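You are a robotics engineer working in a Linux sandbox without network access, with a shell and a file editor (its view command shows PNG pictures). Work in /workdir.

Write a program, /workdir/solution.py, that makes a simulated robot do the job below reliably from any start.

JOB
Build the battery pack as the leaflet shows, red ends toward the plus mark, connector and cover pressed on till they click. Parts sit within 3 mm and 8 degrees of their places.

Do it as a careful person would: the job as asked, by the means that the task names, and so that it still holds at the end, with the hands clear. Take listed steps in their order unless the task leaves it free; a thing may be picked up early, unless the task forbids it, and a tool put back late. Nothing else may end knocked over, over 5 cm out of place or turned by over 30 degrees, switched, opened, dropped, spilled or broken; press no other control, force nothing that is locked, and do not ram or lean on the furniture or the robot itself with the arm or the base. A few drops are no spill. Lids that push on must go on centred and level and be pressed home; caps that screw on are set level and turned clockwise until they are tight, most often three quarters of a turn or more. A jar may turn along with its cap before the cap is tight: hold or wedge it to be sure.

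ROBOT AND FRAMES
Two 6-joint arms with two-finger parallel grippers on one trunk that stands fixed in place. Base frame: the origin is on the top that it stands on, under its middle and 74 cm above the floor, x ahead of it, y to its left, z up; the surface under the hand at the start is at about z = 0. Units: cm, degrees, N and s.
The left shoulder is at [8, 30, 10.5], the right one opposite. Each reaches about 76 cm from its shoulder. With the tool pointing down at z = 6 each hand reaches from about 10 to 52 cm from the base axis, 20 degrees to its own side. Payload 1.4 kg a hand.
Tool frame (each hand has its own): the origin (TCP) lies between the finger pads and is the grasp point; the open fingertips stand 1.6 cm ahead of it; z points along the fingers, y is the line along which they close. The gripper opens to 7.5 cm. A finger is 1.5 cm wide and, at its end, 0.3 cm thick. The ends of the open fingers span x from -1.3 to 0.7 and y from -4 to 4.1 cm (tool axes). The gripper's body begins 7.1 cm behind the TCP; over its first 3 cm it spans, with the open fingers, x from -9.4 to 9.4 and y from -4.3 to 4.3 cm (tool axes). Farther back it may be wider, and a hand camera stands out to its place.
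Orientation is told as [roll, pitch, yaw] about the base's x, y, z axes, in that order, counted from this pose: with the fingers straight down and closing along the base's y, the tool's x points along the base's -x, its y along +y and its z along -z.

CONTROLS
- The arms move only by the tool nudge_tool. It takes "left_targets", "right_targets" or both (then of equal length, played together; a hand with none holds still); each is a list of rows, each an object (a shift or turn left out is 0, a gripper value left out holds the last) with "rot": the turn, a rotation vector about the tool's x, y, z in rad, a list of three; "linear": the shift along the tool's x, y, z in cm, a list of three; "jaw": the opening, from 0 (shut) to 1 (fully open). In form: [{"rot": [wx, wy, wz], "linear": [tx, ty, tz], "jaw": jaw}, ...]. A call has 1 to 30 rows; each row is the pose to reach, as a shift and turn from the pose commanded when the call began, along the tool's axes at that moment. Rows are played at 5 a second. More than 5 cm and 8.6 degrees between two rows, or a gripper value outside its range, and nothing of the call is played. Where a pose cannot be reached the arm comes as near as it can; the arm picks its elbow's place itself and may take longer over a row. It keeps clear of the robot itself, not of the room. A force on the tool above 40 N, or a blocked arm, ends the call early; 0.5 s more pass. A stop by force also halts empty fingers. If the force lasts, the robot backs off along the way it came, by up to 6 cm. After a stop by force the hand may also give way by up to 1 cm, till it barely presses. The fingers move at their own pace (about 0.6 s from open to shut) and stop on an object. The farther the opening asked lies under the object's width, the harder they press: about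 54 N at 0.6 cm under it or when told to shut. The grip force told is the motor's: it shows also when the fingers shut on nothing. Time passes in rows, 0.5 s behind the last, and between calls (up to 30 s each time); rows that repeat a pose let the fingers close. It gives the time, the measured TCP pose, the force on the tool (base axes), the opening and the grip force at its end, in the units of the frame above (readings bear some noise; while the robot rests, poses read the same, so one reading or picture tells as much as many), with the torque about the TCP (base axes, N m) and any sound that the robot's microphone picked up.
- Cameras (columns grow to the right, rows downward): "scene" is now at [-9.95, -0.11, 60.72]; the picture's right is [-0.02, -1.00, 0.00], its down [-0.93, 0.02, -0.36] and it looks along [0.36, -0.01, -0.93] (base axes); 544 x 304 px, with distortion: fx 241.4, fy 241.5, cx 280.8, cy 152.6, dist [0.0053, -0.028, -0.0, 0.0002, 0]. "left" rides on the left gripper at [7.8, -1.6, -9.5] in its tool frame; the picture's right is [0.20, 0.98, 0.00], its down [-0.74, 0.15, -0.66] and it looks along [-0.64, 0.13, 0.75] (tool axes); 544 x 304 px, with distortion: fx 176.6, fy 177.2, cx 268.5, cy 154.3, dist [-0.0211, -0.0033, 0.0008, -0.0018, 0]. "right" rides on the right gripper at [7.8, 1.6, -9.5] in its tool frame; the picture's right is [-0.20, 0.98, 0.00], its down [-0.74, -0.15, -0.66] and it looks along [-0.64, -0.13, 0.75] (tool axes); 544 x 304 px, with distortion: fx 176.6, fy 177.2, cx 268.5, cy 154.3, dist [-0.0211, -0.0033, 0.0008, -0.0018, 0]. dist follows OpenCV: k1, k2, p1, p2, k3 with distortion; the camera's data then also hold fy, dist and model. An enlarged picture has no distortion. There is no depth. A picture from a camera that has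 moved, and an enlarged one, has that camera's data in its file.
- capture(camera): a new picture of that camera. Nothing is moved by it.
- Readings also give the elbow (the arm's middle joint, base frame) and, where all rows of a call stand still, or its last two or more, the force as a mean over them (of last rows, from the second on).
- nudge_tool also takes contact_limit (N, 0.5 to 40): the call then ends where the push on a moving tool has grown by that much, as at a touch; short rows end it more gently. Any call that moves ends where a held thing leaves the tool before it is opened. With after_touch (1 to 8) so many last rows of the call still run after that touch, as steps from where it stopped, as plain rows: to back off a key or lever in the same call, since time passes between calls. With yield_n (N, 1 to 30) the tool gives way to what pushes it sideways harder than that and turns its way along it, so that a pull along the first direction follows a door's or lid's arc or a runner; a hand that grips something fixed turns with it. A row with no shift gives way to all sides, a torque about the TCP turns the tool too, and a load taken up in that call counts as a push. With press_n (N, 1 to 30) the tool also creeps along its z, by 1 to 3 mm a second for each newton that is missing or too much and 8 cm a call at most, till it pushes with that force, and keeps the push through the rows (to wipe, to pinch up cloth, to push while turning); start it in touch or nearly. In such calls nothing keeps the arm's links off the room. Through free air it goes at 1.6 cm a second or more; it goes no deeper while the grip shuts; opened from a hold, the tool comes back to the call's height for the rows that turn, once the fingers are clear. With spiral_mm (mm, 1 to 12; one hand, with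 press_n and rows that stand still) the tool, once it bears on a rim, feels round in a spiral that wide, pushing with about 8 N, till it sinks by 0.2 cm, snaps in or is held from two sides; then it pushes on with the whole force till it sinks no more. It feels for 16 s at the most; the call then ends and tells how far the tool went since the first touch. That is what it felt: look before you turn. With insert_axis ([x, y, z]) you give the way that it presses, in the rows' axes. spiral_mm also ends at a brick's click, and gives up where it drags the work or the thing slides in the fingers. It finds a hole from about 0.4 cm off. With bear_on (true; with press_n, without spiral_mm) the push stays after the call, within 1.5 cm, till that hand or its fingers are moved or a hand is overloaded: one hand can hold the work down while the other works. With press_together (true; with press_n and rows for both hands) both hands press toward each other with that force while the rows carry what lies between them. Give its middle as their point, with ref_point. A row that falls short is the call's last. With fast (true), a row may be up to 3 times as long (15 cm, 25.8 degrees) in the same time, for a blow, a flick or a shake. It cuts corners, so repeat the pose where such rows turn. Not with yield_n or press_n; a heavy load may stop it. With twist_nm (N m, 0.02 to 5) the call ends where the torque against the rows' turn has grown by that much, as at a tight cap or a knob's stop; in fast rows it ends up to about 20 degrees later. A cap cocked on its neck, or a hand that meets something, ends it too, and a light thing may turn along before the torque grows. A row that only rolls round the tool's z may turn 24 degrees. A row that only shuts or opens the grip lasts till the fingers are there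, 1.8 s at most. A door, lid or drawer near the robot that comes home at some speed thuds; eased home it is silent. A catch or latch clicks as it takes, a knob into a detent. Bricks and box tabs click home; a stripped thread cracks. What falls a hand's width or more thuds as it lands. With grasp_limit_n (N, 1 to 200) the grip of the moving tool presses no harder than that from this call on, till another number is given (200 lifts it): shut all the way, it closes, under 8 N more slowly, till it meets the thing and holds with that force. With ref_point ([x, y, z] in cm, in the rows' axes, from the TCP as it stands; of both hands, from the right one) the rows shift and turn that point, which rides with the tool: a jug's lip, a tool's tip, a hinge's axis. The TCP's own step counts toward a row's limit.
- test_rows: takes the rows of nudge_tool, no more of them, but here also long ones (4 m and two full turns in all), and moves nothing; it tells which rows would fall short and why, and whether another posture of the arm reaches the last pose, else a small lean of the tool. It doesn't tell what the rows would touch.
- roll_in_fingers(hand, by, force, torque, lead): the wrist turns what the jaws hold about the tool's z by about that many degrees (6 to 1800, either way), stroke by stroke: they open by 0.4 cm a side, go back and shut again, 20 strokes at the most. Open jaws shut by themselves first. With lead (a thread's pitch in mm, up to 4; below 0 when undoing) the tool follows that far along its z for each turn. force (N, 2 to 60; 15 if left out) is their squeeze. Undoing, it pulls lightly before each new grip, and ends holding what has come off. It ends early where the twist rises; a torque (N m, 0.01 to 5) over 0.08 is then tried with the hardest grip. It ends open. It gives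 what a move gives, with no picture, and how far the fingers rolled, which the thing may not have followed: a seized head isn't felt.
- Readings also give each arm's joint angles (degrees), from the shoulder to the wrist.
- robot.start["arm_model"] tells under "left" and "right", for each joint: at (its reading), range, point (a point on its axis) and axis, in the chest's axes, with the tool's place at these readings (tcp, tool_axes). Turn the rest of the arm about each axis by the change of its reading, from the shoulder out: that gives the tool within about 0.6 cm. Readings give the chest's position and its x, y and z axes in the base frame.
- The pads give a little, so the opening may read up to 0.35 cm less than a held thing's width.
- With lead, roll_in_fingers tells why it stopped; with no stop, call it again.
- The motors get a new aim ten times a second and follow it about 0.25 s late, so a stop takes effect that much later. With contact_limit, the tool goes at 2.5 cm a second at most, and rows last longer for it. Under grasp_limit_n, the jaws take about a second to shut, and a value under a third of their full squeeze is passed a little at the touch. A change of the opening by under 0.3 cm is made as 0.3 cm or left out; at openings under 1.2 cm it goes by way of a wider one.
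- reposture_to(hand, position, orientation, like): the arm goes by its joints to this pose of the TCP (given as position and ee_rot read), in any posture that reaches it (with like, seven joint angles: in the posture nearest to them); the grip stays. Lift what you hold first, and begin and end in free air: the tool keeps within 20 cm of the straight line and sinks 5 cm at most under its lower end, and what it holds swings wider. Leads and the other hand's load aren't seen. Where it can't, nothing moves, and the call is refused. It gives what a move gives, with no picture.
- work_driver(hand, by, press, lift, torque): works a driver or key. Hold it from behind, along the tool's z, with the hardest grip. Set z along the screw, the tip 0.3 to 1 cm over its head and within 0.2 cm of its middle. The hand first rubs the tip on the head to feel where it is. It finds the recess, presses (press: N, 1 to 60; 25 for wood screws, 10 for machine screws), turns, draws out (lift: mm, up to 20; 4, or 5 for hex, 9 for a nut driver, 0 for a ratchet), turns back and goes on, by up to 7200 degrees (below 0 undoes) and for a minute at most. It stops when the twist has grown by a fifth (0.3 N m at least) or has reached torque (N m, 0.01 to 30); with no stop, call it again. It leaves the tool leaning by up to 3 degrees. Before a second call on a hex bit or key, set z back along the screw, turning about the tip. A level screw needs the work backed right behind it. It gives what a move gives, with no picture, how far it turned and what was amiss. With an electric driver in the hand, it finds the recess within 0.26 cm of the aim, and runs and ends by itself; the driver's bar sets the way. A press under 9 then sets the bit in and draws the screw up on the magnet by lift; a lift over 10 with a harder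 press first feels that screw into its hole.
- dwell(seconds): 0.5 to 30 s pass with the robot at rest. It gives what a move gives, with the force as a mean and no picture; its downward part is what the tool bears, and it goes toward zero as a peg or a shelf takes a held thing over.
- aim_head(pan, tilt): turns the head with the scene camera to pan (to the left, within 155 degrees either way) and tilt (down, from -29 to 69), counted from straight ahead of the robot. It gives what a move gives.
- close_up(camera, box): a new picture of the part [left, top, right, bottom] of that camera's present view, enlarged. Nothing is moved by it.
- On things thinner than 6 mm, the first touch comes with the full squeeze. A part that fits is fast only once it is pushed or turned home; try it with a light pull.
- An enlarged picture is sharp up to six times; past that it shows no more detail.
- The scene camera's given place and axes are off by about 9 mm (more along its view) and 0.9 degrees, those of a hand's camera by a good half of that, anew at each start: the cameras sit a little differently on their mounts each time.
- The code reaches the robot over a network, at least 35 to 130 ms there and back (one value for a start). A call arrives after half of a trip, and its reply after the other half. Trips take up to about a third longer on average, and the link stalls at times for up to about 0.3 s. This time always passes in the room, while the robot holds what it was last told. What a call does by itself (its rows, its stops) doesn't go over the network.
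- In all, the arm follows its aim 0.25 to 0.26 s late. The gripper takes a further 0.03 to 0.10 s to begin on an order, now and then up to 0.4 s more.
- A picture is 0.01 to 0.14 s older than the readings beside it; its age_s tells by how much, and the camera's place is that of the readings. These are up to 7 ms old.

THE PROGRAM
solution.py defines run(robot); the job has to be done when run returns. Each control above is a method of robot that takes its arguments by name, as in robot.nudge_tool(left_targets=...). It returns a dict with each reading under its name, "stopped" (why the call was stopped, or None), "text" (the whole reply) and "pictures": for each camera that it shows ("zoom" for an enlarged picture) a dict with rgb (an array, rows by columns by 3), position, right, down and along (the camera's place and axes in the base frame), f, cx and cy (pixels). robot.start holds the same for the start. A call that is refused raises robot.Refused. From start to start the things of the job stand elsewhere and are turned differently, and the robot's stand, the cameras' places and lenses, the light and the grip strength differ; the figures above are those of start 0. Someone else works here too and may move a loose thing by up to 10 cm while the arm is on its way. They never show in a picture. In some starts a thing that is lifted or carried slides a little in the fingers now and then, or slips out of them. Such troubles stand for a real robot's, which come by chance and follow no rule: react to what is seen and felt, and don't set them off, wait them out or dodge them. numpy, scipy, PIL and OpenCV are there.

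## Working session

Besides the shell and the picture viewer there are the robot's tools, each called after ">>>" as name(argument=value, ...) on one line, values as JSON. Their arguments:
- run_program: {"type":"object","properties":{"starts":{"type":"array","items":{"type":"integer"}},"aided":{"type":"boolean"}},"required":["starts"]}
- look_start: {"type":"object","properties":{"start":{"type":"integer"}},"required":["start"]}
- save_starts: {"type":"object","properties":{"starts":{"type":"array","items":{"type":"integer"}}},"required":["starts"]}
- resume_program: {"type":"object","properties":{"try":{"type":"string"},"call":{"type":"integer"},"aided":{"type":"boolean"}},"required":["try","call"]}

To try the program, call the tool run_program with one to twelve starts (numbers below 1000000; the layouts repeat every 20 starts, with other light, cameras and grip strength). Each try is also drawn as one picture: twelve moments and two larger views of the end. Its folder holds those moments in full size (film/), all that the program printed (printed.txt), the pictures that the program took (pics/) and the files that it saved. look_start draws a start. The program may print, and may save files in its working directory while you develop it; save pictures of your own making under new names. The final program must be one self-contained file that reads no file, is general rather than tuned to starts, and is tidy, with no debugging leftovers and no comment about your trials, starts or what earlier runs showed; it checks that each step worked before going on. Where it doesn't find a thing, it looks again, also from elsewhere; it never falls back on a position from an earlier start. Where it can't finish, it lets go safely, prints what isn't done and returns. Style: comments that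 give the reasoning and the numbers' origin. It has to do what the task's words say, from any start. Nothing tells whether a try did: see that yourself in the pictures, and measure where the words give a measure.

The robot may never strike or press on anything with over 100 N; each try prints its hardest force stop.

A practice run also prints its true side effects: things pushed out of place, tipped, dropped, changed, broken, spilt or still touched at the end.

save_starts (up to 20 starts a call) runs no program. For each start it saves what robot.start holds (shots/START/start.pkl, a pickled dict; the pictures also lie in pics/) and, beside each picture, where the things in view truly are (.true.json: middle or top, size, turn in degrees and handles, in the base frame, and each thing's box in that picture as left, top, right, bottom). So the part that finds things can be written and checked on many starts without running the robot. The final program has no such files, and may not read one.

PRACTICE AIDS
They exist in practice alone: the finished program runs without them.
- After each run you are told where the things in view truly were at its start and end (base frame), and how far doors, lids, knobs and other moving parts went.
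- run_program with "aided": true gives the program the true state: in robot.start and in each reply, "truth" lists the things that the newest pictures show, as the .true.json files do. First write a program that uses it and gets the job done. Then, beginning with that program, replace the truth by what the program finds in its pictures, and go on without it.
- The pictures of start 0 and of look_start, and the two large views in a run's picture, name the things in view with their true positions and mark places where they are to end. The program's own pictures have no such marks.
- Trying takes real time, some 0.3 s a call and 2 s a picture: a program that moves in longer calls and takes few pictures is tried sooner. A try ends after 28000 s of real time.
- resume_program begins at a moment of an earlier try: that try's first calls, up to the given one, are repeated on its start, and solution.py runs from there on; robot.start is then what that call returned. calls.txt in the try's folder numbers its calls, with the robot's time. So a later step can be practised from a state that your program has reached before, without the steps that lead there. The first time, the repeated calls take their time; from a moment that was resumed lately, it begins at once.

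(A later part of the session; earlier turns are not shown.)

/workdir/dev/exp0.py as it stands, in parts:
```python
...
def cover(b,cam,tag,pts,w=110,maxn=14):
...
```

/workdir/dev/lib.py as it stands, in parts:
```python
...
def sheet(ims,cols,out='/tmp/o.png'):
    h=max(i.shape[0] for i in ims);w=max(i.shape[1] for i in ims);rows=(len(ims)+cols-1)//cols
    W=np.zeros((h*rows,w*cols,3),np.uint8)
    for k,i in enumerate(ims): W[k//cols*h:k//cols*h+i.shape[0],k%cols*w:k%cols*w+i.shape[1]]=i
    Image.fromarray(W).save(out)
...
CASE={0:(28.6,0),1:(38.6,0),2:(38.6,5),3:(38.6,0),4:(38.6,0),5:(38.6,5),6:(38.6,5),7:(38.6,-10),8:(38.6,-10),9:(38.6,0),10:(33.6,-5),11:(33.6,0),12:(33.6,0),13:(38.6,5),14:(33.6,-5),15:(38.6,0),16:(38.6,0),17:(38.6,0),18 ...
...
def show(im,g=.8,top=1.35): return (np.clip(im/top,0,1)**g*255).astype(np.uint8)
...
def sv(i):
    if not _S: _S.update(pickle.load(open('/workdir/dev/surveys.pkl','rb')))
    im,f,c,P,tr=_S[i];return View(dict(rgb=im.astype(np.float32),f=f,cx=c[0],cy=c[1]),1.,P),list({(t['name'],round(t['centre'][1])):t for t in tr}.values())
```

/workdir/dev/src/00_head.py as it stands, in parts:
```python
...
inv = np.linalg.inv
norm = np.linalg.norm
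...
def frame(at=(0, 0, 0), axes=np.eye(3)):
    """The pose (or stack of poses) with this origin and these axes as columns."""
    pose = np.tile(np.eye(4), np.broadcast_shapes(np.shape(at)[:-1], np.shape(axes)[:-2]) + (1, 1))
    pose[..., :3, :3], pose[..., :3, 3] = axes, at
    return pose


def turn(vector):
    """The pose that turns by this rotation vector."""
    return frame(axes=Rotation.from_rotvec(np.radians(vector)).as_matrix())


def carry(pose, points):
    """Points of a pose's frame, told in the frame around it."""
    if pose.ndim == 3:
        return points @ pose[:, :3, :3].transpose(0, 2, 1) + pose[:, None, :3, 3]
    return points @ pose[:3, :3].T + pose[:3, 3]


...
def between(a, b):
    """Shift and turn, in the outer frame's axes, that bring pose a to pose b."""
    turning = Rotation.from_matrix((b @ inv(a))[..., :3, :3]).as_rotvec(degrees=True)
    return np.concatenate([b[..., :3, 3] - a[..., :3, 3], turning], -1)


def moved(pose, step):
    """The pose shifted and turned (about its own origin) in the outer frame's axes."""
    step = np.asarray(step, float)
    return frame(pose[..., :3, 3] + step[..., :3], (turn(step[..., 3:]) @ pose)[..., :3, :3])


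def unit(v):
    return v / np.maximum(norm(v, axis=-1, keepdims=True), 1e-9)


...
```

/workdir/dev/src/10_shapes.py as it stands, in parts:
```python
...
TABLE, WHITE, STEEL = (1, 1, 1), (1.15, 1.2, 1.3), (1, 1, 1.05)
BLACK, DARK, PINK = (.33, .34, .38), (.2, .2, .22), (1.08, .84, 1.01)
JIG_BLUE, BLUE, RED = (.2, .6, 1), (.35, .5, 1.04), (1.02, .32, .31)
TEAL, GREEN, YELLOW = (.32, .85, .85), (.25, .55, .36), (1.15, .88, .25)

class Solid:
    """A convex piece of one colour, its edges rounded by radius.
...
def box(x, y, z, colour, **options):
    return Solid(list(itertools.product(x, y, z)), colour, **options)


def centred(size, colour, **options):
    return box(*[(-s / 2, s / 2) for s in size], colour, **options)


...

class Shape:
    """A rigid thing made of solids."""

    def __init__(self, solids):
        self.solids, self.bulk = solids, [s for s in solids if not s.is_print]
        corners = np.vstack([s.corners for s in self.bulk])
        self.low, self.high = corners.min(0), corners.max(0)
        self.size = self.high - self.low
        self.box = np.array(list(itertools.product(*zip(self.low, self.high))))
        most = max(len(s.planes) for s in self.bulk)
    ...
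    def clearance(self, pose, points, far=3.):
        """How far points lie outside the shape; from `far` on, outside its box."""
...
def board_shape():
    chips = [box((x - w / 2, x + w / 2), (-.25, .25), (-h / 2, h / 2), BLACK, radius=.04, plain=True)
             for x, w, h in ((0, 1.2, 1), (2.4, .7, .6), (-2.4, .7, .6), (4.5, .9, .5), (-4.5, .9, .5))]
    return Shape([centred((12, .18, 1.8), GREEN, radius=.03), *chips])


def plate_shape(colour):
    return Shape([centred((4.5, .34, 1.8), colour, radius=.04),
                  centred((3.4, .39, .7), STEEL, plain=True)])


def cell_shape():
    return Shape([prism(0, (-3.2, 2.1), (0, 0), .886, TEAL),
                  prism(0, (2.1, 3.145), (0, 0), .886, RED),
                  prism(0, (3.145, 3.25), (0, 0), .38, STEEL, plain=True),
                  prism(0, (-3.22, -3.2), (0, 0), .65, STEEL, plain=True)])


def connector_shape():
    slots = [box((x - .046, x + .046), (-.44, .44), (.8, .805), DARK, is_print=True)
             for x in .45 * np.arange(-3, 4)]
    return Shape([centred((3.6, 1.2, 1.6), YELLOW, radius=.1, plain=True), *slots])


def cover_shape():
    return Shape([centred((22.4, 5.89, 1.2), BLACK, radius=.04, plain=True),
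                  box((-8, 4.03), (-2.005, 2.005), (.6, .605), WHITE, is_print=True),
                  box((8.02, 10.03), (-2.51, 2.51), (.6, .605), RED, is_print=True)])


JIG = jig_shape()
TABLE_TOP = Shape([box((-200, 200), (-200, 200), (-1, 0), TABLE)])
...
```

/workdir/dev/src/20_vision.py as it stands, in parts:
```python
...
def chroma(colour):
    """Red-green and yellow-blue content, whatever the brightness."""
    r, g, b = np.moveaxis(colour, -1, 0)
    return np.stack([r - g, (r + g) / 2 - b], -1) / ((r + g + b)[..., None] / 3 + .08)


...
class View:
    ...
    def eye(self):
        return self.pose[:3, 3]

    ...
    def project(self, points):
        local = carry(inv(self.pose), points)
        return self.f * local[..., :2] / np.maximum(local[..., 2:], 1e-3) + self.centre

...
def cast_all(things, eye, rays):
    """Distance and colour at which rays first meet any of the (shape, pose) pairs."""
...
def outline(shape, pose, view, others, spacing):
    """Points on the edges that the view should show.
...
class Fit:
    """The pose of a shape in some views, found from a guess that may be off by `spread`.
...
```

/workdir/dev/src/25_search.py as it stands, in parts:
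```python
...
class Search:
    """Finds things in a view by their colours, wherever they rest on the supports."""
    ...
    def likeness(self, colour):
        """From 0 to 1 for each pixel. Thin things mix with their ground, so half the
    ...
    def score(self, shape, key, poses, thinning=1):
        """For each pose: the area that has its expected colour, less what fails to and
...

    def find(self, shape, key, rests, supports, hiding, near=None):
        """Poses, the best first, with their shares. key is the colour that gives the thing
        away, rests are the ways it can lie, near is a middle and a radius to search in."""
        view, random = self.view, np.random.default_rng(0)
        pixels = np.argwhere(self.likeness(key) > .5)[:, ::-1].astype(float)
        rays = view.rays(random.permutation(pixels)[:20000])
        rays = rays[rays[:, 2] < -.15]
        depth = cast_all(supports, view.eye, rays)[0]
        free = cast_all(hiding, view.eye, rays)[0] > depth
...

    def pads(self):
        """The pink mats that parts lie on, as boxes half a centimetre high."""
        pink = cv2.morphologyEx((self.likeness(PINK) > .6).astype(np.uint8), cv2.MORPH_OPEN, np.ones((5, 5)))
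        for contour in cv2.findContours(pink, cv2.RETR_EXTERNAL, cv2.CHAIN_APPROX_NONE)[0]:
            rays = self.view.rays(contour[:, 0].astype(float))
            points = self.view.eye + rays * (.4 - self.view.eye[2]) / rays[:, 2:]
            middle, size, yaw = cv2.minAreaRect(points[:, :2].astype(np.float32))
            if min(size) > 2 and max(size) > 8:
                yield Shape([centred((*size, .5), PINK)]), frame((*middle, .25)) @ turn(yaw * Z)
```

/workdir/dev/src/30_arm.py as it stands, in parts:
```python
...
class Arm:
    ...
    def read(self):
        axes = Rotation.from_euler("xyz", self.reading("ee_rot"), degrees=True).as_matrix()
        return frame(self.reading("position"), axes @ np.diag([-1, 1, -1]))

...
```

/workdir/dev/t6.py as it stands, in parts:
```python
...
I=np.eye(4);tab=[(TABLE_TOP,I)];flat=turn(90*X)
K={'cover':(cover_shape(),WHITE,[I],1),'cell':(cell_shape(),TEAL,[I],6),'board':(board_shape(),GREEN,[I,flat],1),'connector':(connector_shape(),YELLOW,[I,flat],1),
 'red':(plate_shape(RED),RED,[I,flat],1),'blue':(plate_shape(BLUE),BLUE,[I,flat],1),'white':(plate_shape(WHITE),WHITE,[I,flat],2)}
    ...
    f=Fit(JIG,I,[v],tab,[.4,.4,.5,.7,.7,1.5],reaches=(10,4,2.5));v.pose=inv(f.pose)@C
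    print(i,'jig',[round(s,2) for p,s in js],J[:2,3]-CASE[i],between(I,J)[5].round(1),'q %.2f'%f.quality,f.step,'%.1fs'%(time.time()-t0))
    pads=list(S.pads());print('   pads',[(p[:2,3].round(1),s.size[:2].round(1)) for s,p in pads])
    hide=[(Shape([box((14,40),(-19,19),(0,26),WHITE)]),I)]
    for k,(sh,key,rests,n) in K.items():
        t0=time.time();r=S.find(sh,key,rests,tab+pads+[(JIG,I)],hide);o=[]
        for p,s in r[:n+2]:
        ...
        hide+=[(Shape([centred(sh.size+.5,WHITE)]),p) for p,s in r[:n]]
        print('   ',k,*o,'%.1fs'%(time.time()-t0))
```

```bash
cd /workdir; python3 - <<'E'
p='dev/src/25_search.py';s=open(p).read()
a=s.index("    def find(self");b=s.index("    def pads(self")
s=s[:a]+'''    def seeds(self, key, supports, hiding):
        """Rays to the pixels of a colour that nothing known explains, and the height of
        the support that each one ends on."""
        pixels = np.argwhere(self.likeness(key) > .5)[:, ::-1].astype(float)
        rays = self.view.rays(np.random.default_rng(0).permutation(pixels)[:40000])
        rays = rays[rays[:, 2] < -.15]
        depth = cast_all(supports, self.view.eye, rays)[0]
        free = cast_all(hiding, self.view.eye, rays)[0] > depth
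        return rays[free], (self.view.eye[2] + rays[:, 2] * depth)[free]

    def climb(self, shape, key, pose):
        """The best pose near a rough one, by random steps that grow smaller."""
        random = np.random.default_rng(0)
        for scale in np.geomspace(1, .04, 9) * max(1, shape.size[0] / 8):
            steps = random.normal(size=(40, 6)) * scale * (.6, .6, 0, 0, 0, 50 / shape.size[0])
            trials = moved(pose, np.vstack([np.zeros(6), steps]))
            area, share = self.score(shape, key, trials, 2)
            pose = trials[area.argmax()]
        return area.max(), share[area.argmax()], pose

    def find(self, shape, key, rests, supports, hiding, middle, radius):
        """Poses within the radius and their shares, the best first. key is the colour that
        gives the thing away and rests are the ways it can lie."""
        eye, (rays, ground) = self.view.eye, self.seeds(key, supports, hiding)
        points, _, colours, _ = shape.skin
        mark = points[(colours == key).all(1), 0].mean() * X
        found = []
        for rest in rests:
            heights = carry(rest, shape.box)[:, 2]
            seeds = eye + rays * ((ground + .75 * np.ptp(heights) - eye[2]) / rays[:, 2])[:, None]
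            seeds[:, 2] = ground - heights.min()
            seeds = seeds[norm(seeds[:, :2] - middle[:2], axis=1) < radius + shape.size[0] / 2]
            squares = np.round(seeds[:, :2] / max(.4, np.median(shape.size) / 6))
            seeds = seeds[np.sort(np.unique(squares, axis=0, return_index=True)[1])][:1500]
            if not len(seeds):
                continue
            turns = turn(np.arange(0, 360, 15)[:, None] * Z) @ rest @ frame(-mark)
            poses = (frame(seeds)[:, None] @ turns).reshape(-1, 4, 4)
            merit = np.concatenate([self.score(shape, key, batch, 7)[1]
                                    for batch in np.array_split(poses, len(poses) // 3000 + 1)])
            for _ in range(24):
                if merit.max() < .2:
                    break
                pose = poses[merit.argmax()]
                same = norm(poses[:, :3, 3] - pose[:3, 3], axis=1) < shape.size[0] / 4
                merit[same & (poses[:, :3, 0] @ pose[:3, 0] > .7)] = -1
                found.append(self.climb(shape, key, pose))
        best = []
        for _, share, pose in sorted(found, key=lambda f: -f[0]):
            if share > .3 and all(shape.clearance(other, carry(pose, points[::10])).mean() > .5
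                                  for other, _ in best):
                best.append((pose, share))
        return sorted(best, key=lambda b: -b[1])

'''+s[b:]
s=s.replace("""        pink = cv2.morphologyEx((self.likeness(PINK) > .6).astype(np.uint8), cv2.MORPH_OPEN, np.ones((5, 5)))
""","""        pink = (self.likeness(PINK) > .6).astype(np.uint8)
        for operation, size in ((cv2.MORPH_OPEN, 5), (cv2.MORPH_CLOSE, int(self.view.f / 25))):
            pink = cv2.morphologyEx(pink, operation, np.ones((size, size)))
""")
open(p,'w').write(s)
p='dev/src/10_shapes.py';s=open(p).read()
s=s.replace('''class Shape:
''','''def rod(a, b, radius):
    """A rough cylinder between two points."""
    along = unit(np.subtract(b, a))
    across = unit(np.cross(along, (.6, .7, .4)))
    ring = radius * Rotation.from_rotvec(np.arange(8)[:, None] * np.pi / 4 * along).apply(across)
    return Solid(np.vstack([a + ring, b + ring]), BLACK)


class Shape:
''')
open(p,'w').write(s)
p='dev/t6.py';s=open(p).read()
s=s.replace("(cover_shape(),WHITE,","(cover_shape(),RED,").replace("tab,[])","tab,[],np.array([30,0]),45)").replace("tab+pads+[(JIG,I)],hide)","tab+pads,hide,np.zeros(2),46)")
s=s.replace("hide=[(Shape([box((14,40),(-19,19),(0,26),WHITE)]),I)]","B=v.pose@inv(sv(i)[0].pose);hide=[(Shape([box((14,40),(-19,19),(0,26),WHITE)]),I),(JIG,I),(Shape([rod([7,s*32,10],[9,s*36,36],6) for s in(1,-1)]+[rod([9,s*36,36],[18,s*55,36],6) for s in(1,-1)]),B)]")
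s=s.replace("[round(s,2) for p,s in js]","np.array([s for p,s in js[:3]])").replace("print('   pads',[(p[:2,3].round(1),s.size[:2].round(1)) for s,p in pads])","L=['pads %d'%len(pads)]")
s=s.replace("r[:n+2]","r[:n+1]").replace("print('   ',k,*o,'%.1fs'%(time.time()-t0))","L+=[k,*(o if n<6 else o[-2:])]\n    print('   ',*L)")
open(p,'w').write(s)
E
cd dev; time python3 t6.py $(seq 0 19)
```

```text
0 jig [0.9   0.522 0.5  ] [-0.611  0.265] -0.4 q 0.74 [-0.248 -0.039  0.338  0.09  -0.11  -0.186] 1.2s
    pads 3 cover 0.84(0.3) 0.50(x 17 8) cell 0.88(0.4) 0.87(0.4) board 0.48(0.3) connector 0.82F(0.4) 0.43(0.8) red 0.76(0.4) 0.50(x -8 37) blue 0.59(0.4) 0.37(x -7 43) white 0.93(x 8 -3) 0.88(x 9 -6) 0.86(x 24 23)
1 jig [0.818 0.713 0.64 ] [-0.308 -0.278] -2.1 q 0.73 [ 0.024 -0.145  0.247  0.169 -1.451  2.024] 1.0s
    pads 3 cover 0.86(0.2) 0.52(x 19 3) cell 0.88(0.4) 0.86(0.4) board 0.67(0.2) 0.46F(2.2) connector 0.69F(0.7) 0.43(x 27 23) red 0.77(0.4) 0.61(x -48 -5) blue 0.58(0.4) 0.44(x -7 43) white 1.00(x 26 24) 1.00(x 27 27) 1.00(x 18 25)
2 jig [0.883 0.596 0.523] [ 0.098 -0.577] -2.1 q 0.74 [-0.146  0.018  0.045  0.457 -1.283  0.629] 0.9s
    pads 3 cover 0.84(0.2) 0.51(x 17 6) cell 0.86(0.5) 0.85(0.4) board 0.35F(x -13 43) 0.34(x -13 44) connector 0.77F(0.4) 0.41(1.0) red 0.84(0.5) 0.63(x -46 -9) blue 0.63(0.5) 0.41F(x -6 46) white 1.00(x 15 -18) 0.94(x 17 20) 0.92(x 15 -19)
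3 jig [0.837 0.614 0.603] [0.121 0.786] -0.1 q 0.64 [ 0.567 -0.294 -1.164 -0.104  1.808  0.108] 0.9s
    pads 3 cover 0.86(0.7) 0.54(x 13 0) cell 0.87(0.2) 0.86(0.3) board 0.37(x -14 45) 0.34(x -13 41) connector 0.85F(0.5) 0.40(1.5) red 0.79(0.2) 0.60(x -44 12) blue 0.58(0.2) 0.44F(x -6 45) white 1.00(x 11 -10) 1.00(x 11 -13) 1.00(x 16 -23)
4 jig [0.827 0.608 0.509] [-1.648 -0.356] -1.1 q 0.73 [ 0.601  0.227 -0.682  0.511 -0.095  1.385] 1.0s
    pads 3 cover 0.85(0.2) 0.49(x 17 8) cell 0.87(0.3) 0.86(0.3) board 0.68(0.3) 0.47F(2.5) connector 0.90F(0.4) red 0.77(0.2) 0.61(x -45 3) blue 0.57(0.3) 0.42F(x -6 45) white 1.00(x 26 -21) 1.00(x 27 -24) 0.95(x 16 -20)
5 jig [0.878 0.505 0.495] [0.733 0.999] -1.0 q 0.76 [-0.403 -0.083  0.459  0.646 -0.762  0.828] 1.1s
    pads 3 cover 0.86(0.2) 0.52(x 17 5) cell 0.87(0.4) 0.41(3.0) board 0.73(0.2) 0.48F(2.0) connector 0.81F(0.4) red 0.83(0.6) 0.71(x -45 -1) blue 0.67(0.4) 0.42F(x -6 46) white 1.00(x 25 -23) 1.00(x 25 -26) 1.00(x 25 -20)
6 jig [0.783 0.588 0.533] [-0.092 -1.271] 3.9 q 0.75 [-0.799  0.1    0.846  0.071 -0.601 -4.312] 1.0s
    pads 3 cover 0.81(0.2) 0.49(x 18 9) cell 0.85(0.5) 0.84(0.5) board 0.34F(x -13 43) 0.34(x -14 41) connector 0.75F(0.6) red 0.79(0.6) 0.71(x -45 -1) blue 0.62(0.3) 0.40F(x -6 45) white 0.99(x 26 -21) 0.99(x 14 -19) 0.95(x 15 -20)
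7 jig [0.742 0.575 0.536] [ 0.217 -0.237] -3.8 q 0.78 [ 0.228  0.079  0.085  0.288 -1.108  4.494] 1.9s
    pads 3 cover 0.79(0.1) 0.49(x 4 0) cell 0.86(0.4) 0.84(0.4) board 0.67F(1.0) 0.66(0.1) connector 0.77F(0.6) 0.41(0.6) red 0.72(0.4) 0.68(x -46 5) blue 0.52(0.4) 0.38F(x -6 45) white 0.98(x 26 20) 0.97(x 16 19) 0.92(x 18 20)
8 jig [0.741 0.618 0.561] [1.241 2.454] -1.6 q 0.56 [-1.266  0.361  1.3   -0.558 -0.302  0.12 ] 1.0s
    pads 3 cover 0.83(x 9 1) 0.51(x 7 -5) cell 0.86(0.8) 0.86(0.6) board 0.60(2.9) 0.40(x -10 -31) connector 0.85F(x 13 -15) 0.41(2.3) red 0.74(x -12 -15) 0.65(x -44 9) blue 0.59(x -12 -20) 0.47(x -7 39) white 1.00(x 27 -24) 0.99(x 17 -20) 0.97(x 11 -6)
9 jig [0.824 0.571 0.526] [-1.199 -1.86 ] -0.1 q 0.77 [ 0.356  0.192 -0.318 -0.706  0.321  0.065] 1.1s
    pads 3 cover 0.84(0.1) 0.52(x 6 -2) cell 0.87(0.4) 0.86(0.4) board 0.71(0.2) 0.39(x -14 46) connector 0.89F(0.4) red 0.78(0.4) 0.60(x -44 4) blue 0.58(0.5) 0.44(x -7 43) white 1.00(x 27 -22) 1.00(x 27 -25) 1.00(x 27 -28)
10 jig [0.69  0.579 0.537] [-0.42   0.132] -7.8 q 0.22 [ 0.548 -0.625 -0.849  0.449 -0.413 -0.143] 1.1s
    pads 3 cover 0.82(2.9) 0.51(x 14 0) cell 0.86(2.1) 0.86(x -16 20) board 0.49(2.1) 0.35(x -20 43) connector 0.79F(x -3 -29) red 0.73(1.9) 0.68F(x -43 -19) blue 0.56(2.5) 0.51(x -6 9) white 0.96(x 11 10) 0.93(x 11 17) 0.92(x 13 10)
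11 jig [0.718 0.657 0.628] [-1.091 -0.114] -3.7 q 0.73 [ 0.273 -0.173  0.428 -0.346 -0.462  3.074] 1.2s
    pads 3 cover 0.87(0.1) 0.51(x 16 0) cell 0.88(0.4) 0.88(0.4) board 0.73(0.2) 0.46F(1.8) connector 0.80F(0.4) red 0.77(0.4) 0.49(x -8 37) blue 0.57(0.3) 0.45(x -7 43) white 0.94(x 20 21) 0.93(x 13 8) 0.91(x 12 7)
12 jig [0.757 0.562 0.499] [-1.34   0.595] 0.4 q 0.66 [ 0.87  -0.349 -1.223  0.001  3.089 -1.309] 1.1s
    pads 3 cover 0.87(0.8) 0.52(x 16 7) cell 0.88(0.3) 0.40(2.6) board 0.67(0.4) 0.42(x -3 -25) connector 0.67F(0.4) 0.37(0.8) red 0.78(0.2) 0.52(x -7 38) blue 0.60(0.2) 0.45(x -7 44) white 0.94(x 20 22) 0.87(x 23 23) 0.86(x 6 -6)
13 jig [0.868 0.588 0.486] [0.745 0.357] 0.7 q 0.74 [-0.233  0.014  0.259 -0.409 -1.09  -0.225] 1.0s
    pads 3 cover 0.87(0.1) 0.53(x -44 -4) cell 0.86(0.4) 0.85(0.4) board 0.65(0.3) 0.41(x -2 -30) connector 0.87F(0.6) red 0.84(0.5) 0.62(x -45 11) blue 0.61(0.5) 0.42F(x -6 45) white 1.00(x 24 22) 1.00(x 26 26) 1.00(x 16 22)
14 jig [0.708 0.58  0.578] [1.476 3.011] -0.5 q 0.50 [-1.202  0.161  1.866  0.079 -1.433  0.473] 1.1s
    pads 3 cover 0.84(x 7 13) 0.54(x 1 -5) cell 0.90(0.7) 0.89(0.9) board 0.48(x -10 -36) 0.35(x -14 43) connector 0.85F(x 0 -23) red 0.76(x -12 -16) 0.65F(x -45 -16) blue 0.59(x -12 -21) 0.42F(x -6 42) white 1.00(x 26 -22) 1.00(x 26 -24) 1.00(x 37 -26)
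15 jig [0.83  0.594 0.583] [-0.399 -0.405] -1.8 q 0.62 [ 0.623 -0.217 -1.365  0.091  1.524  1.659] 1.1s
    pads 3 cover 0.86(0.6) 0.50(x 17 0) cell 0.88(0.3) 0.87(0.4) board 0.39(x -14 45) 0.37F(x -13 46) connector 0.94F(0.9) red 0.80(0.3) 0.69(x -45 -3) blue 0.59(0.4) 0.42F(x -6 45) white 1.00(x 15 -17) 0.92(x 19 20) 0.89(x 5 -5)
16 jig [0.821 0.526 0.503] [-1.259  0.633] -2.4 q 0.76 [-0.183 -0.026  0.702  0.439 -0.568  2.193] 1.1s
    pads 3 cover 0.84(0.2) 0.50(x 7 -4) cell 0.87(0.4) 0.86(0.5) board 0.64(0.1) 0.43F(2.1) connector 0.84F(0.5) 0.43(0.8) red 0.76(0.5) 0.64(x -45 7) blue 0.60(0.4) 0.41F(x -6 45) white 1.00(x 15 -18) 1.00(x 27 -22) 0.93(x 26 -23)
17 jig [0.868 0.595 0.561] [-0.841  0.068] -0.6 q 0.75 [-0.205  0.016  0.325  0.091 -0.933  0.426] 1.1s
    pads 3 cover 0.83(0.2) 0.51(x 17 9) cell 0.86(0.5) 0.86(0.4) board 0.58(0.2) 0.38F(2.0) connector 0.85F(0.4) red 0.74(0.4) 0.67(x -45 4) blue 0.57(0.4) 0.42(x -7 43) white 0.93(x 18 21) 0.85(x 23 22) 0.82(x 26 23)
18 jig [0.846 0.663 0.541] [-0.497  0.656] 0.0 q 0.76 [ 0.147  0.251 -0.072 -0.178 -0.586  1.142] 1.0s
    pads 3 cover 0.84(0.1) 0.50(x 17 6) cell 0.87(0.5) 0.85(0.5) board 0.42(0.2) 0.30(x -14 37) connector 0.80F(0.6) 0.46(x 26 24) red 0.92(0.4) 0.72(x -45 9) blue 0.77(0.6) 0.43(x -7 43) white 1.00(x 14 20) 1.00(x 25 26) 0.99(x 14 23)
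19 jig [0.902 0.539 0.532] [0.185 0.486] 0.0 q 0.71 [-1.025  0.157  1.297  0.122 -0.854  0.548] 1.1s
    pads 3 cover 0.86(0.3) 0.46(x 4 6) cell 0.88(0.4) 0.87(0.4) board 0.49(0.5) 0.35(x -12 41) connector 0.85F(0.4) red 0.76(0.4) 0.52(x -7 38) blue 0.54(0.4) 0.44F(x -6 45) white 1.00(x 25 -21) 1.00(x 25 -26) 0.99(x 16 -22)
real	3m47.201s
user	3m39.110s
sys	0m1.242s
```

```bash
cd /workdir; cat > /tmp/a.py <<'E'
exec(open('/workdir/dev/lib.py').read())
ims=[];im2=[]
for i in (2,3,6,15,0,18):
    v,tr=sv(i);c=[t for t in tr if 'protection' in t['name']][0]['centre'];u=v.project(np.array(c)).astype(int)
    sl=np.s_[u[1]-60:u[1]+60,u[0]-80:u[0]+80];S=Search(v)
    ims.append(cv2.resize(show(v.image[sl]),None,fx=2,fy=2,interpolation=cv2.INTER_CUBIC))
    ims.append(cv2.resize(show(np.dstack([S.likeness(BLACK)[sl],S.likeness(GREEN)[sl],S.likeness(BLACK)[sl]]),1,1),None,fx=2,fy=2))
    t=S.tint[sl].reshape(-1,2);g=t[:,0]<-.15;print(i,np.median(t[g],0),chroma(np.array(GREEN)))
sheet(ims,4)
E
python3 /tmp/a.py
```

```text
2 [-0.476 -0.764] [-0.643  0.086]
3 [-0.242  0.075] [-0.643  0.086]
6 [-0.231  0.072] [-0.643  0.086]
15 [-0.492 -0.792] [-0.643  0.086]
0 [-0.293  0.068] [-0.643  0.086]
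18 [-0.288  0.073] [-0.643  0.086]
```

View /tmp/o.png

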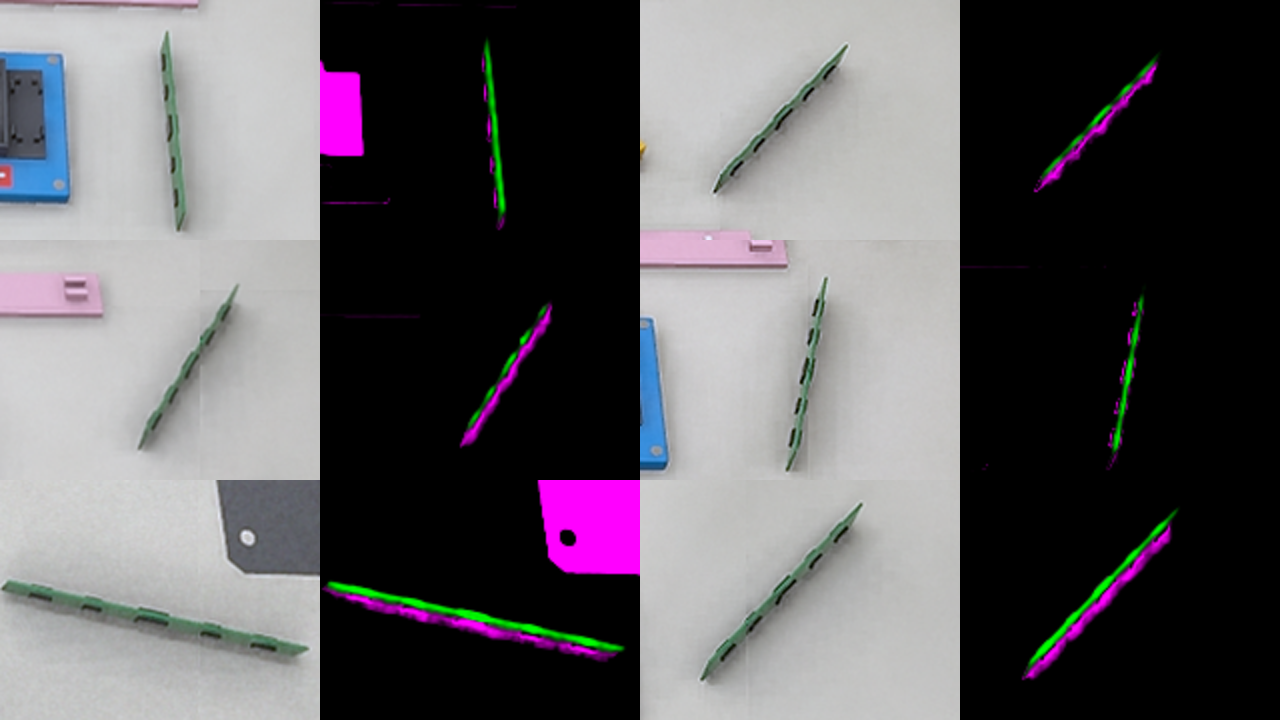

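```bash
cd /workdir; python3 - <<'E'
p='dev/src/10_shapes.py';s=open(p).read()
s=s.replace("(.25, .55, .36)","(.3, .5, .37)").replace("(-.25, .25), (-h / 2, h / 2), BLACK,","(-.25, .25), (-h / 2, h / 2), DARK,")
open(p,'w').write(s)
E
cat > dev/src/25_search.py <<'E'


# ------------------------------------------------------------------- searching pictures

def ramp(value, nought, one):
    return np.clip((value - nought) / (one - nought), 0, 1)


class Search:
    """Finds things in a view by their colours, wherever they rest on the supports."""

    def __init__(self, view, supports):
        self.view, self.supports, self.maps = view, supports, {}
        self.open = (view.image.max(2) > 0).astype(np.float32)
        image = cv2.GaussianBlur(view.image, (0, 0), .7)
        self.tint = chroma(image)
        # The light falls off toward the picture's rim, so brightness is taken from the
        # bare table nearby.
        small = cv2.resize(image, None, fx=1 / 8, fy=1 / 8, interpolation=cv2.INTER_AREA)
        bare = ((norm(chroma(small), axis=2) < .06) & (small[..., 1] > .7)).astype(np.float32)
        sums = [cv2.GaussianBlur(a, (0, 0), view.f / 100) + 1e-3 for a in (bare * small[..., 1], bare)]
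        self.bright = image[..., 1] / cv2.resize(sums[0] / sums[1], tuple(view.size))

    def hide(self, things):
        """Leaves out the parts of the picture that known things cover."""
        for shape, pose in things:
            for solid in shape.bulk:
                pixels = self.view.project(carry(pose, solid.corners))
                if np.abs(pixels).max() < 1e4:      # all of it is in front of the camera
                    cv2.fillConvexPoly(self.open, cv2.convexHull(np.round(pixels).astype(np.int32)), 0)

    def likeness(self, colour):
        """From 0 to 1 for each pixel. Thin things mix with their ground, so half the
        colour's strength is enough where the hue is right."""
        if colour not in self.maps:
            wanted = chroma(np.array(colour, np.float32))
            if norm(wanted) > .2:
                share = self.tint @ wanted / (wanted @ wanted)
                aside = self.tint @ (wanted[::-1] * (1, -1)) / (wanted @ wanted)
                alike = ramp(share, .25, .55) * np.exp(-(aside / np.maximum(share, .25) / .35) ** 2)
            else:
                shade = (.62, .48) if colour[1] < .5 else (1.02, 1.1)
                alike = ramp(norm(self.tint - wanted, axis=2), .3, .15) * ramp(self.bright, *shade)
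            self.maps[colour] = alike.astype(np.float32)
        return self.maps[colour]

    def match(self, colour, points):
        """How like the colour the points look, and whether they can be seen at all."""
        pixels = self.view.project(points).astype(np.float32)
        return [cv2.remap(image, pixels, None, cv2.INTER_LINEAR)
                for image in (self.likeness(colour), self.open)]

    def score(self, shape, key, poses, thinning=1):
        """For each pose: the area that has its expected colour, less what fails to and
        what spills over the outline; and the same as a share of the whole."""
        points, normals, colours, area = shape.skin
        normals = normals[::thinning] @ poses[:, :3, :3].transpose(0, 2, 1)
        points, colours = carry(poses, points[::thinning]), colours[::thinning]
        facing = np.einsum("nki,ni->nk", normals, unit(self.view.eye - poses[:, :3, 3]))
        right = whole = 1e-6
        for colour in set(map(tuple, colours)) - {STEEL, DARK}:     # these mirror what is near
            own = (colours == colour).all(1)
            weight = np.maximum(facing[:, own], 0) * area * thinning
            if colour == WHITE:         # it shows grey but on upward faces
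                weight *= normals[:, own, 2] > .7
            alike, seen = self.match(colour, points[:, own])
            right = right + (weight * seen * alike).sum(1)
            whole = whole + (weight * (.3 + .7 * seen)).sum(1)
        # Of two points over each other beside the thing, one lies outside its outline.
        upright = np.abs(poses[0, 2, :3]).argmax()
        steps = [s for s in itertools.product(np.linspace(-1, 1, 5), repeat=2) if 1 in np.abs(s)]
        reach = shape.size / 2 + .45 * (np.arange(3) != upright)
        rings = [(shape.low + shape.high) / 2 + np.insert(steps, upright, level, 1) * reach
                 for level in (-1, 1)]
        spill = np.minimum(*[np.multiply(*self.match(key, carry(poses, ring))) for ring in rings])
        share = right / whole - .7 * spill.mean(1)
        return whole * (share - .35), share

    def climb(self, shape, key, pose):
        """The best pose near a rough one, by random steps that grow smaller."""
        random = np.random.default_rng(0)
        reach = max(1, shape.size[0] / 8) * np.array([.6, .6, 0, 0, 0, 70 / shape.size[0]])
        for scale in np.geomspace(1, .06, 8):
            steps = random.normal(size=(48, 6)) * scale * reach
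            area = self.score(shape, key, moved(pose, steps), 2 if scale > .2 else 1)[0]
            pose = moved(pose, np.average(steps[np.argsort(-area)[:4]], 0, (4, 3, 2, 1)))
        return *np.ravel(self.score(shape, key, pose[None])), pose

    def find(self, shape, key, rests, region):
        """Poses and their shares, the best first. key is the colour that gives the thing
        away, rests are the ways it can lie, region tells which places are worth a look."""
        pixels = np.argwhere(self.likeness(key) * self.open > .5)[:, ::-1].astype(float)
        eye, rays = self.view.eye, self.view.rays(np.random.default_rng(0).permutation(pixels)[:40000])
        rays = rays[rays[:, 2] < -.15]
        ground = eye[2] + rays[:, 2] * cast_all(self.supports, eye, rays)[0]
        points, _, colours, _ = shape.skin
        mark = points[(colours == key).all(1), 0].mean() * X
        found = []
        for rest in rests:
            heights = carry(rest, shape.box)[:, 2]
            seeds = eye + rays * ((ground + .75 * np.ptp(heights) - eye[2]) / rays[:, 2])[:, None]
            seeds[:, 2] = ground - heights.min()
            seeds = seeds[region(seeds)]
            squares = np.round(seeds[:, :2] / max(.4, np.median(shape.size) / 6))
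            seeds = seeds[np.sort(np.unique(squares, axis=0, return_index=True)[1])][:1500]
            if not len(seeds):
                continue
            turns = turn(np.arange(0, 360, 15)[:, None] * Z) @ rest @ frame(-mark)
            poses = (frame(seeds)[:, None] @ turns).reshape(-1, 4, 4)
            merit = np.concatenate([self.score(shape, key, batch, 7)[1]
                                    for batch in np.array_split(poses, len(poses) // 3000 + 1)])
            enough = max(.15, merit.max() / 2)
            for _ in range(24):
                if merit.max() < enough:
                    break
                pose = poses[merit.argmax()]
                same = norm(poses[:, :3, 3] - pose[:3, 3], axis=1) < shape.size[0] / 3
                merit[same & (poses[:, :3, 0] @ pose[:3, 0] > .7)] = -1
                found.append(self.climb(shape, key, pose))
        best = []
        for _, share, pose in sorted(found, key=lambda f: -f[0]):
            if share > .3 and all(shape.clearance(other, carry(pose, points[::10])).mean() > .5
                                  for other, _ in best):
                best.append((pose, share))
        return sorted(best, key=lambda b: -b[1])

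    def pads(self):
        """The pink mats that parts lie on, as boxes half a centimetre high."""
        pink = (self.likeness(PINK) > .6).astype(np.uint8)
        for operation, size in ((cv2.MORPH_OPEN, 5), (cv2.MORPH_CLOSE, int(self.view.f / 25))):
            pink = cv2.morphologyEx(pink, operation, np.ones((size, size)))
        for contour in cv2.findContours(pink, cv2.RETR_EXTERNAL, cv2.CHAIN_APPROX_NONE)[0]:
            rays = self.view.rays(contour[:, 0].astype(float))
            points = self.view.eye + rays * (.4 - self.view.eye[2]) / rays[:, 2:]
            middle, size, yaw = cv2.minAreaRect(points[:, :2].astype(np.float32))
            if min(size) > 2 and max(size) > 8:
                yield Shape([centred((*size, .5), PINK)]), frame((*middle, .25)) @ turn(yaw * Z)
E
cat > dev/t6.py <<'E'
exec(open('/workdir/dev/lib.py').read())
I=np.eye(4);tab=[(TABLE_TOP,I)];flat=turn(90*X)
K={'cover':(cover_shape(),RED,[I],1),'cell':(cell_shape(),TEAL,[I],6),'board':(board_shape(),GREEN,[I,flat],1),'connector':(connector_shape(),YELLOW,[I,flat],1),
 'red':(plate_shape(RED),RED,[I,flat],1),'blue':(plate_shape(BLUE),BLUE,[I,flat],1),'white':(plate_shape(WHITE),WHITE,[I,flat],2)}
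for i in map(int,sys.argv[1:]):
    v,tr=sv(i);t0=time.time();S=Search(v,tab);C0=v.pose
    js=S.find(JIG,JIG_BLUE,[I],lambda p:norm(p-[30,0,0],axis=1)<40)
    J=js[0][0];C=inv(J)@v.pose;v.pose=C
    f=Fit(JIG,I,[v],tab,[.7,.7,.9,1,1,1.5],reaches=(14,6,2.5));v.pose=inv(f.pose)@C
    L=[i,'jig',np.array([s for p,s in js[:2]]).round(2),(J[:2,3]-CASE[i]).round(1),between(I,J)[5].round(1),'q %.2f'%f.quality,f.step.round(1)]
    pads=list(S.pads());S.supports=tab+pads
    B=v.pose@inv(C0);S.hide([(JIG,I),(Shape([rod([7,s*32,10],[9,s*36,36],6) for s in(1,-1)]+[rod([9,s*36,36],[18,s*55,36],6) for s in(1,-1)]),B)])
    for k,(sh,key,rests,n) in K.items():
        r=S.find(sh,key,rests,lambda p:(norm(p,axis=1)<46)&(p[:,0]<(20 if k=='cover' else 15)));o=[]
        for p,s in r[:n+1]:
            c=[t for t in tr if k in t['name']];d=[np.array(t['centre'])-p[:3,3]-[*CASE[i],0] for t in c]
            d=min(d,key=norm) if d else np.full(3,9)
            o.append('%.2f%s(%s)'%(s,'F' if p[2,2]<.5 else '','%.1f'%norm(d) if norm(d)<3 else 'x%d,%d'%tuple(p[:2,3])))
        S.hide([(Shape([centred(sh.size+.4,WHITE)]),p) for p,s in r[:n]])
        L+=[k[:3],*(o if n<6 else o[5:])]
    print(*L,'%.1fs'%(time.time()-t0))
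E
cd dev; (python3 t6.py $(seq 0 9) >/tmp/1.txt &  OMP_NUM_THREADS=1 python3 t6.py $(seq 10 19) > /tmp/2.txt; wait); cat /tmp/1.txt /tmp/2.txt
```

```text
0 jig [0.72 0.67] [-1.2  0.3] -7.0 q 0.74 [ 0.4 -0.1  0.3 -0.1 -0.1  6.3] cov 0.85(0.2) 0.47(x16,8) cel 0.88(0.3) 0.40(2.6) boa 0.64(0.5) 0.45(x-28,-19) con 0.81F(0.5) red 0.73(0.4) 0.50(x-8,39) blu 0.57(0.4) 0.30F(1.5) whi 0.90(x9,-3) 0.87(x9,-6) 0.81(x10,-2) 7.1s
1 jig [0.86 0.58] [-0.2 -0.5] -0.7 q 0.73 [-0.1  0.1  0.2  0.2 -1.5  0.7] cov 0.86(0.1) 0.51(x18,2) cel 0.87(0.4) boa 0.84(0.1) 0.47F(x6,-15) con 0.77F(0.4) red 0.73(0.4) 0.57(x-46,3) blu 0.55(0.5) 0.43F(x-6,45) whi 0.81(x5,-6) 0.77(x6,-4) 0.77(0.4) 9.2s
2 jig [0.88 0.53] [ 0.1 -0.6] -2.8 q 0.74 [-0.1  0.1  0.   0.5 -1.3  1.4] cov 0.85(0.1) 0.47(x-52,-5) cel 0.85(0.4) 0.39(2.1) boa 0.58(0.4) 0.35(x-14,41) con 0.78F(0.4) red 0.80(0.4) 0.64(x-46,-9) blu 0.59(0.5) 0.41F(x-6,46) whi 0.87(x5,-6) 0.85(x5,-5) 0.80(x-17,35) 10.0s
3 jig [0.83 0.58] [-0.   0.5] -1.0 q 0.65 [ 0.8 -0.  -1.3 -0.3  1.8  0.9] cov 0.87(0.7) 0.51(x16,-1) cel 0.87(0.2) boa 0.42(1.3) 0.35(2.4) con 0.85F(0.5) red 0.77(0.1) 0.58(x-46,-2) blu 0.55(0.3) 0.43F(x-6,45) whi 1.00(x12,0) 1.00(x12,-3) 1.00(x11,-10) 8.7s
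4 jig [0.84 0.59] [-1.6 -0.3] -0.7 q 0.71 [ 0.6  0.2 -0.7  0.6 -0.1  1. ] cov 0.85(0.1) 0.47(x17,8) cel 0.86(0.3) boa 0.86(0.3) 0.57F(2.0) con 0.90F(0.4) red 0.73(0.3) 0.59F(x-45,3) blu 0.54(0.4) 0.42F(x-6,45) whi 0.79(0.2) 0.73(x6,-6) 0.72(0.3) 9.6s
5 jig [0.85 0.56] [0.5 1. ] -1.1 q 0.76 [-0.2 -0.1  0.5  0.7 -0.8  1. ] cov 0.86(0.1) 0.47(x17,5) cel 0.87(0.4) 0.40(3.0) boa 0.92(0.2) 0.49F(x4,-19) con 0.81F(0.5) red 0.80(0.4) 0.70(x-45,-1) blu 0.64(0.5) 0.42F(x-6,46) whi 0.99(x13,-24) 0.99(x13,-3) 0.97(x13,-6) 9.2s
6 jig [0.69 0.64] [-0.3  2.9] -0.0 q 0.53 [-0.9 -0.6  1.3  0.  -0.1 -0.4] cov 0.80(x9,10) 0.46(x18,5) cel 0.83(1.0) 0.48(1.8) boa 0.46(x5,-30) 0.41(2.8) con 0.77F(x-5,-31) red 0.76(x-12,-15) 0.67(x-45,-5) blu 0.58(x-12,-20) 0.38F(x-6,41) whi 0.97(x15,-21) 0.95(x15,-17) 0.95(x15,-14) 9.8s
7 jig [0.7  0.59] [-0.1 -0. ] -5.8 q 0.78 [ 0.5 -0.1  0.1  0.3 -1.2  6.5] cov 0.81(0.1) 0.45(x-49,8) cel 0.85(0.4) boa 0.82(0.1) 0.81F(1.0) con 0.76F(0.6) red 0.69(0.4) 0.67(x-45,5) blu 0.49(0.4) 0.38F(x-6,45) whi 0.75(0.6) 0.68(0.0) 0.65(x7,1) 9.4s
8 jig [0.67 0.55] [ 2.2 -1. ] -9.2 q 0.78 [-1.4 -0.2  0.3  0.2 -1.2  8.3] cov 0.86(0.1) 0.46(x18,11) cel 0.88(0.4) boa 0.82(0.3) con 0.87F(0.3) red 0.73(0.3) 0.60F(x-45,5) blu 0.58(0.4) 0.43F(x-6,45) whi 1.00(x11,-3) 1.00(x12,0) 0.97(x12,2) 9.8s
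9 jig [0.75 0.58] [-1.5 -1.7] -1.5 q 0.78 [ 0.6  0.1 -0.3 -0.8  0.3  1.5] cov 0.85(0.1) 0.47(x19,4) cel 0.86(0.3) boa 0.87(0.2) 0.55F(1.5) con 0.88F(0.5) red 0.75(0.3) 0.59F(x-44,5) blu 0.56(0.4) 0.42F(x-6,45) whi 0.87(x11,-13) 0.79(x11,-17) 0.77(0.4) 9.5s
10 jig [0.82 0.56] [-1.7 -0.2] -1.4 q 0.64 [ 0.9 -0.3 -1.5 -0.6  2.5  1.1] cov 0.88(0.6) 0.46(x17,6) cel 0.87(0.2) boa 0.71(0.4) con 0.88(0.4) red 0.73(0.2) 0.67F(x-44,-12) blu 0.55(0.3) 0.42F(x-6,45) whi 0.80(0.3) 0.78(x5,-5) 0.74(x6,-2) 8.4s
11 jig [0.76 0.65] [-0.9 -0.3] -4.2 q 0.75 [ 0.  -0.   0.4 -0.4 -0.5  3.5] cov 0.88(0.1) 0.49(x16,0) cel 0.88(0.4) boa 0.89(0.2) 0.61F(1.8) con 0.91(0.3) red 0.74(0.4) 0.43(x-9,37) blu 0.54(0.5) 0.43F(x-6,45) whi 0.93(x15,-12) 0.89(x15,-16) 0.88(x15,-9) 7.0s
12 jig [0.83 0.55] [-1.2  0.5] -2.3 q 0.65 [ 0.8 -0.2 -1.3 -0.3  3.2  1.2] cov 0.88(0.9) 0.50(x18,0) cel 0.88(0.3) boa 0.85(0.4) 0.48F(2.6) con 0.66F(0.4) red 0.76(0.2) 0.44(x-7,38) blu 0.58(0.2) 0.42F(x-6,45) whi 0.84(0.1) 0.80(x6,-6) 0.75(x5,-5) 7.7s
13 jig [0.86 0.57] [0.7 0.4] 0.1 q 0.73 [-0.2 -0.   0.3 -0.5 -1.1  0.3] cov 0.86(0.1) 0.50(x17,1) cel 0.86(0.4) 0.49(2.5) boa 0.85(0.3) 0.55F(2.2) con 0.86F(0.6) red 0.81(0.5) 0.61(x-44,1) blu 0.58(0.6) 0.41F(x-6,46) whi 1.00(x14,9) 0.91(x15,21) 0.87(x14,16) 9.1s
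14 jig [0.71 0.6 ] [1.5 2.8] 0.7 q 0.50 [-1.7  0.2  2.5  0.3 -0.7 -0.6] cov 0.84(x7,13) 0.43(x15,4) cel 0.88(0.8) boa 0.63(x-10,-36) 0.34(x-14,39) con 0.84F(x0,-23) red 0.73(x-12,-15) 0.65F(x-44,-15) blu 0.55(x-12,-20) 0.42F(x-6,41) whi 0.82(x-12,-25) 0.78(x11,7) 0.77(x-12,-10) 8.4s
15 jig [0.8  0.58] [-0.7 -1. ] -1.4 q 0.61 [ 1.   0.3 -1.4 -0.   1.7  1.2] cov 0.87(0.7) 0.48(x-52,0) cel 0.87(0.3) boa 0.58(0.5) 0.47(2.9) con 0.94F(1.0) red 0.78(0.2) 0.68(x-46,-3) blu 0.57(0.3) 0.42F(x-6,45) whi 0.83(x-18,41) 0.82(x5,-5) 0.82(0.2) 9.5s
16 jig [0.78 0.52] [-1.4  0.5] 0.7 q 0.75 [-0.1  0.2  0.7  0.6 -0.6 -0.7] cov 0.82(0.1) 0.47(x15,6) cel 0.86(0.5) 0.40(x-10,11) boa 0.79(0.2) 0.57F(2.1) con 0.84F(0.5) red 0.73(0.4) 0.63(x-45,7) blu 0.57(0.5) 0.39F(x-6,45) whi 0.81(x6,-4) 0.81(x11,-14) 0.81(x5,-5) 9.2s
17 jig [0.87 0.55] [-0.7  0. ] -0.9 q 0.75 [-0.3  0.1  0.3  0.1 -0.9  0.7] cov 0.83(0.2) 0.48(x17,1) cel 0.86(0.4) boa 0.76(0.2) 0.50F(2.3) con 0.85F(0.5) red 0.72(0.4) 0.65(x-45,4) blu 0.54(0.5) 0.42F(x-6,45) whi 0.76(0.3) 0.75(0.4) 0.63(x7,-1) 9.1s
18 jig [0.86 0.6 ] [-0.5  0.9] 0.5 q 0.76 [ 0.1  0.  -0.1 -0.2 -0.6  0.7] cov 0.85(0.1) 0.48(x15,11) cel 0.86(0.4) 0.44(1.7) boa 0.60(0.3) 0.50(x-11,-30) con 0.79F(0.6) red 0.91(0.5) 0.64F(x-45,8) blu 0.73(0.5) 0.49F(x-6,46) whi 1.00(x10,13) 1.00(x11,12) 0.79(x14,43) 9.1s
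19 jig [0.79 0.65] [-0.4  0.5] -1.9 q 0.72 [-0.5  0.1  1.3  0.1 -0.8  2.5] cov 0.86(0.3) 0.40(x16,8) cel 0.87(0.4) boa 0.68(0.3) 0.39(x-35,-5) con 0.84F(0.4) red 0.73(0.4) 0.44(x-7,38) blu 0.52(0.4) 0.43F(x-6,45) whi 0.80(0.2) 0.80(0.3) 0.55(x13,43) 8.7s
```

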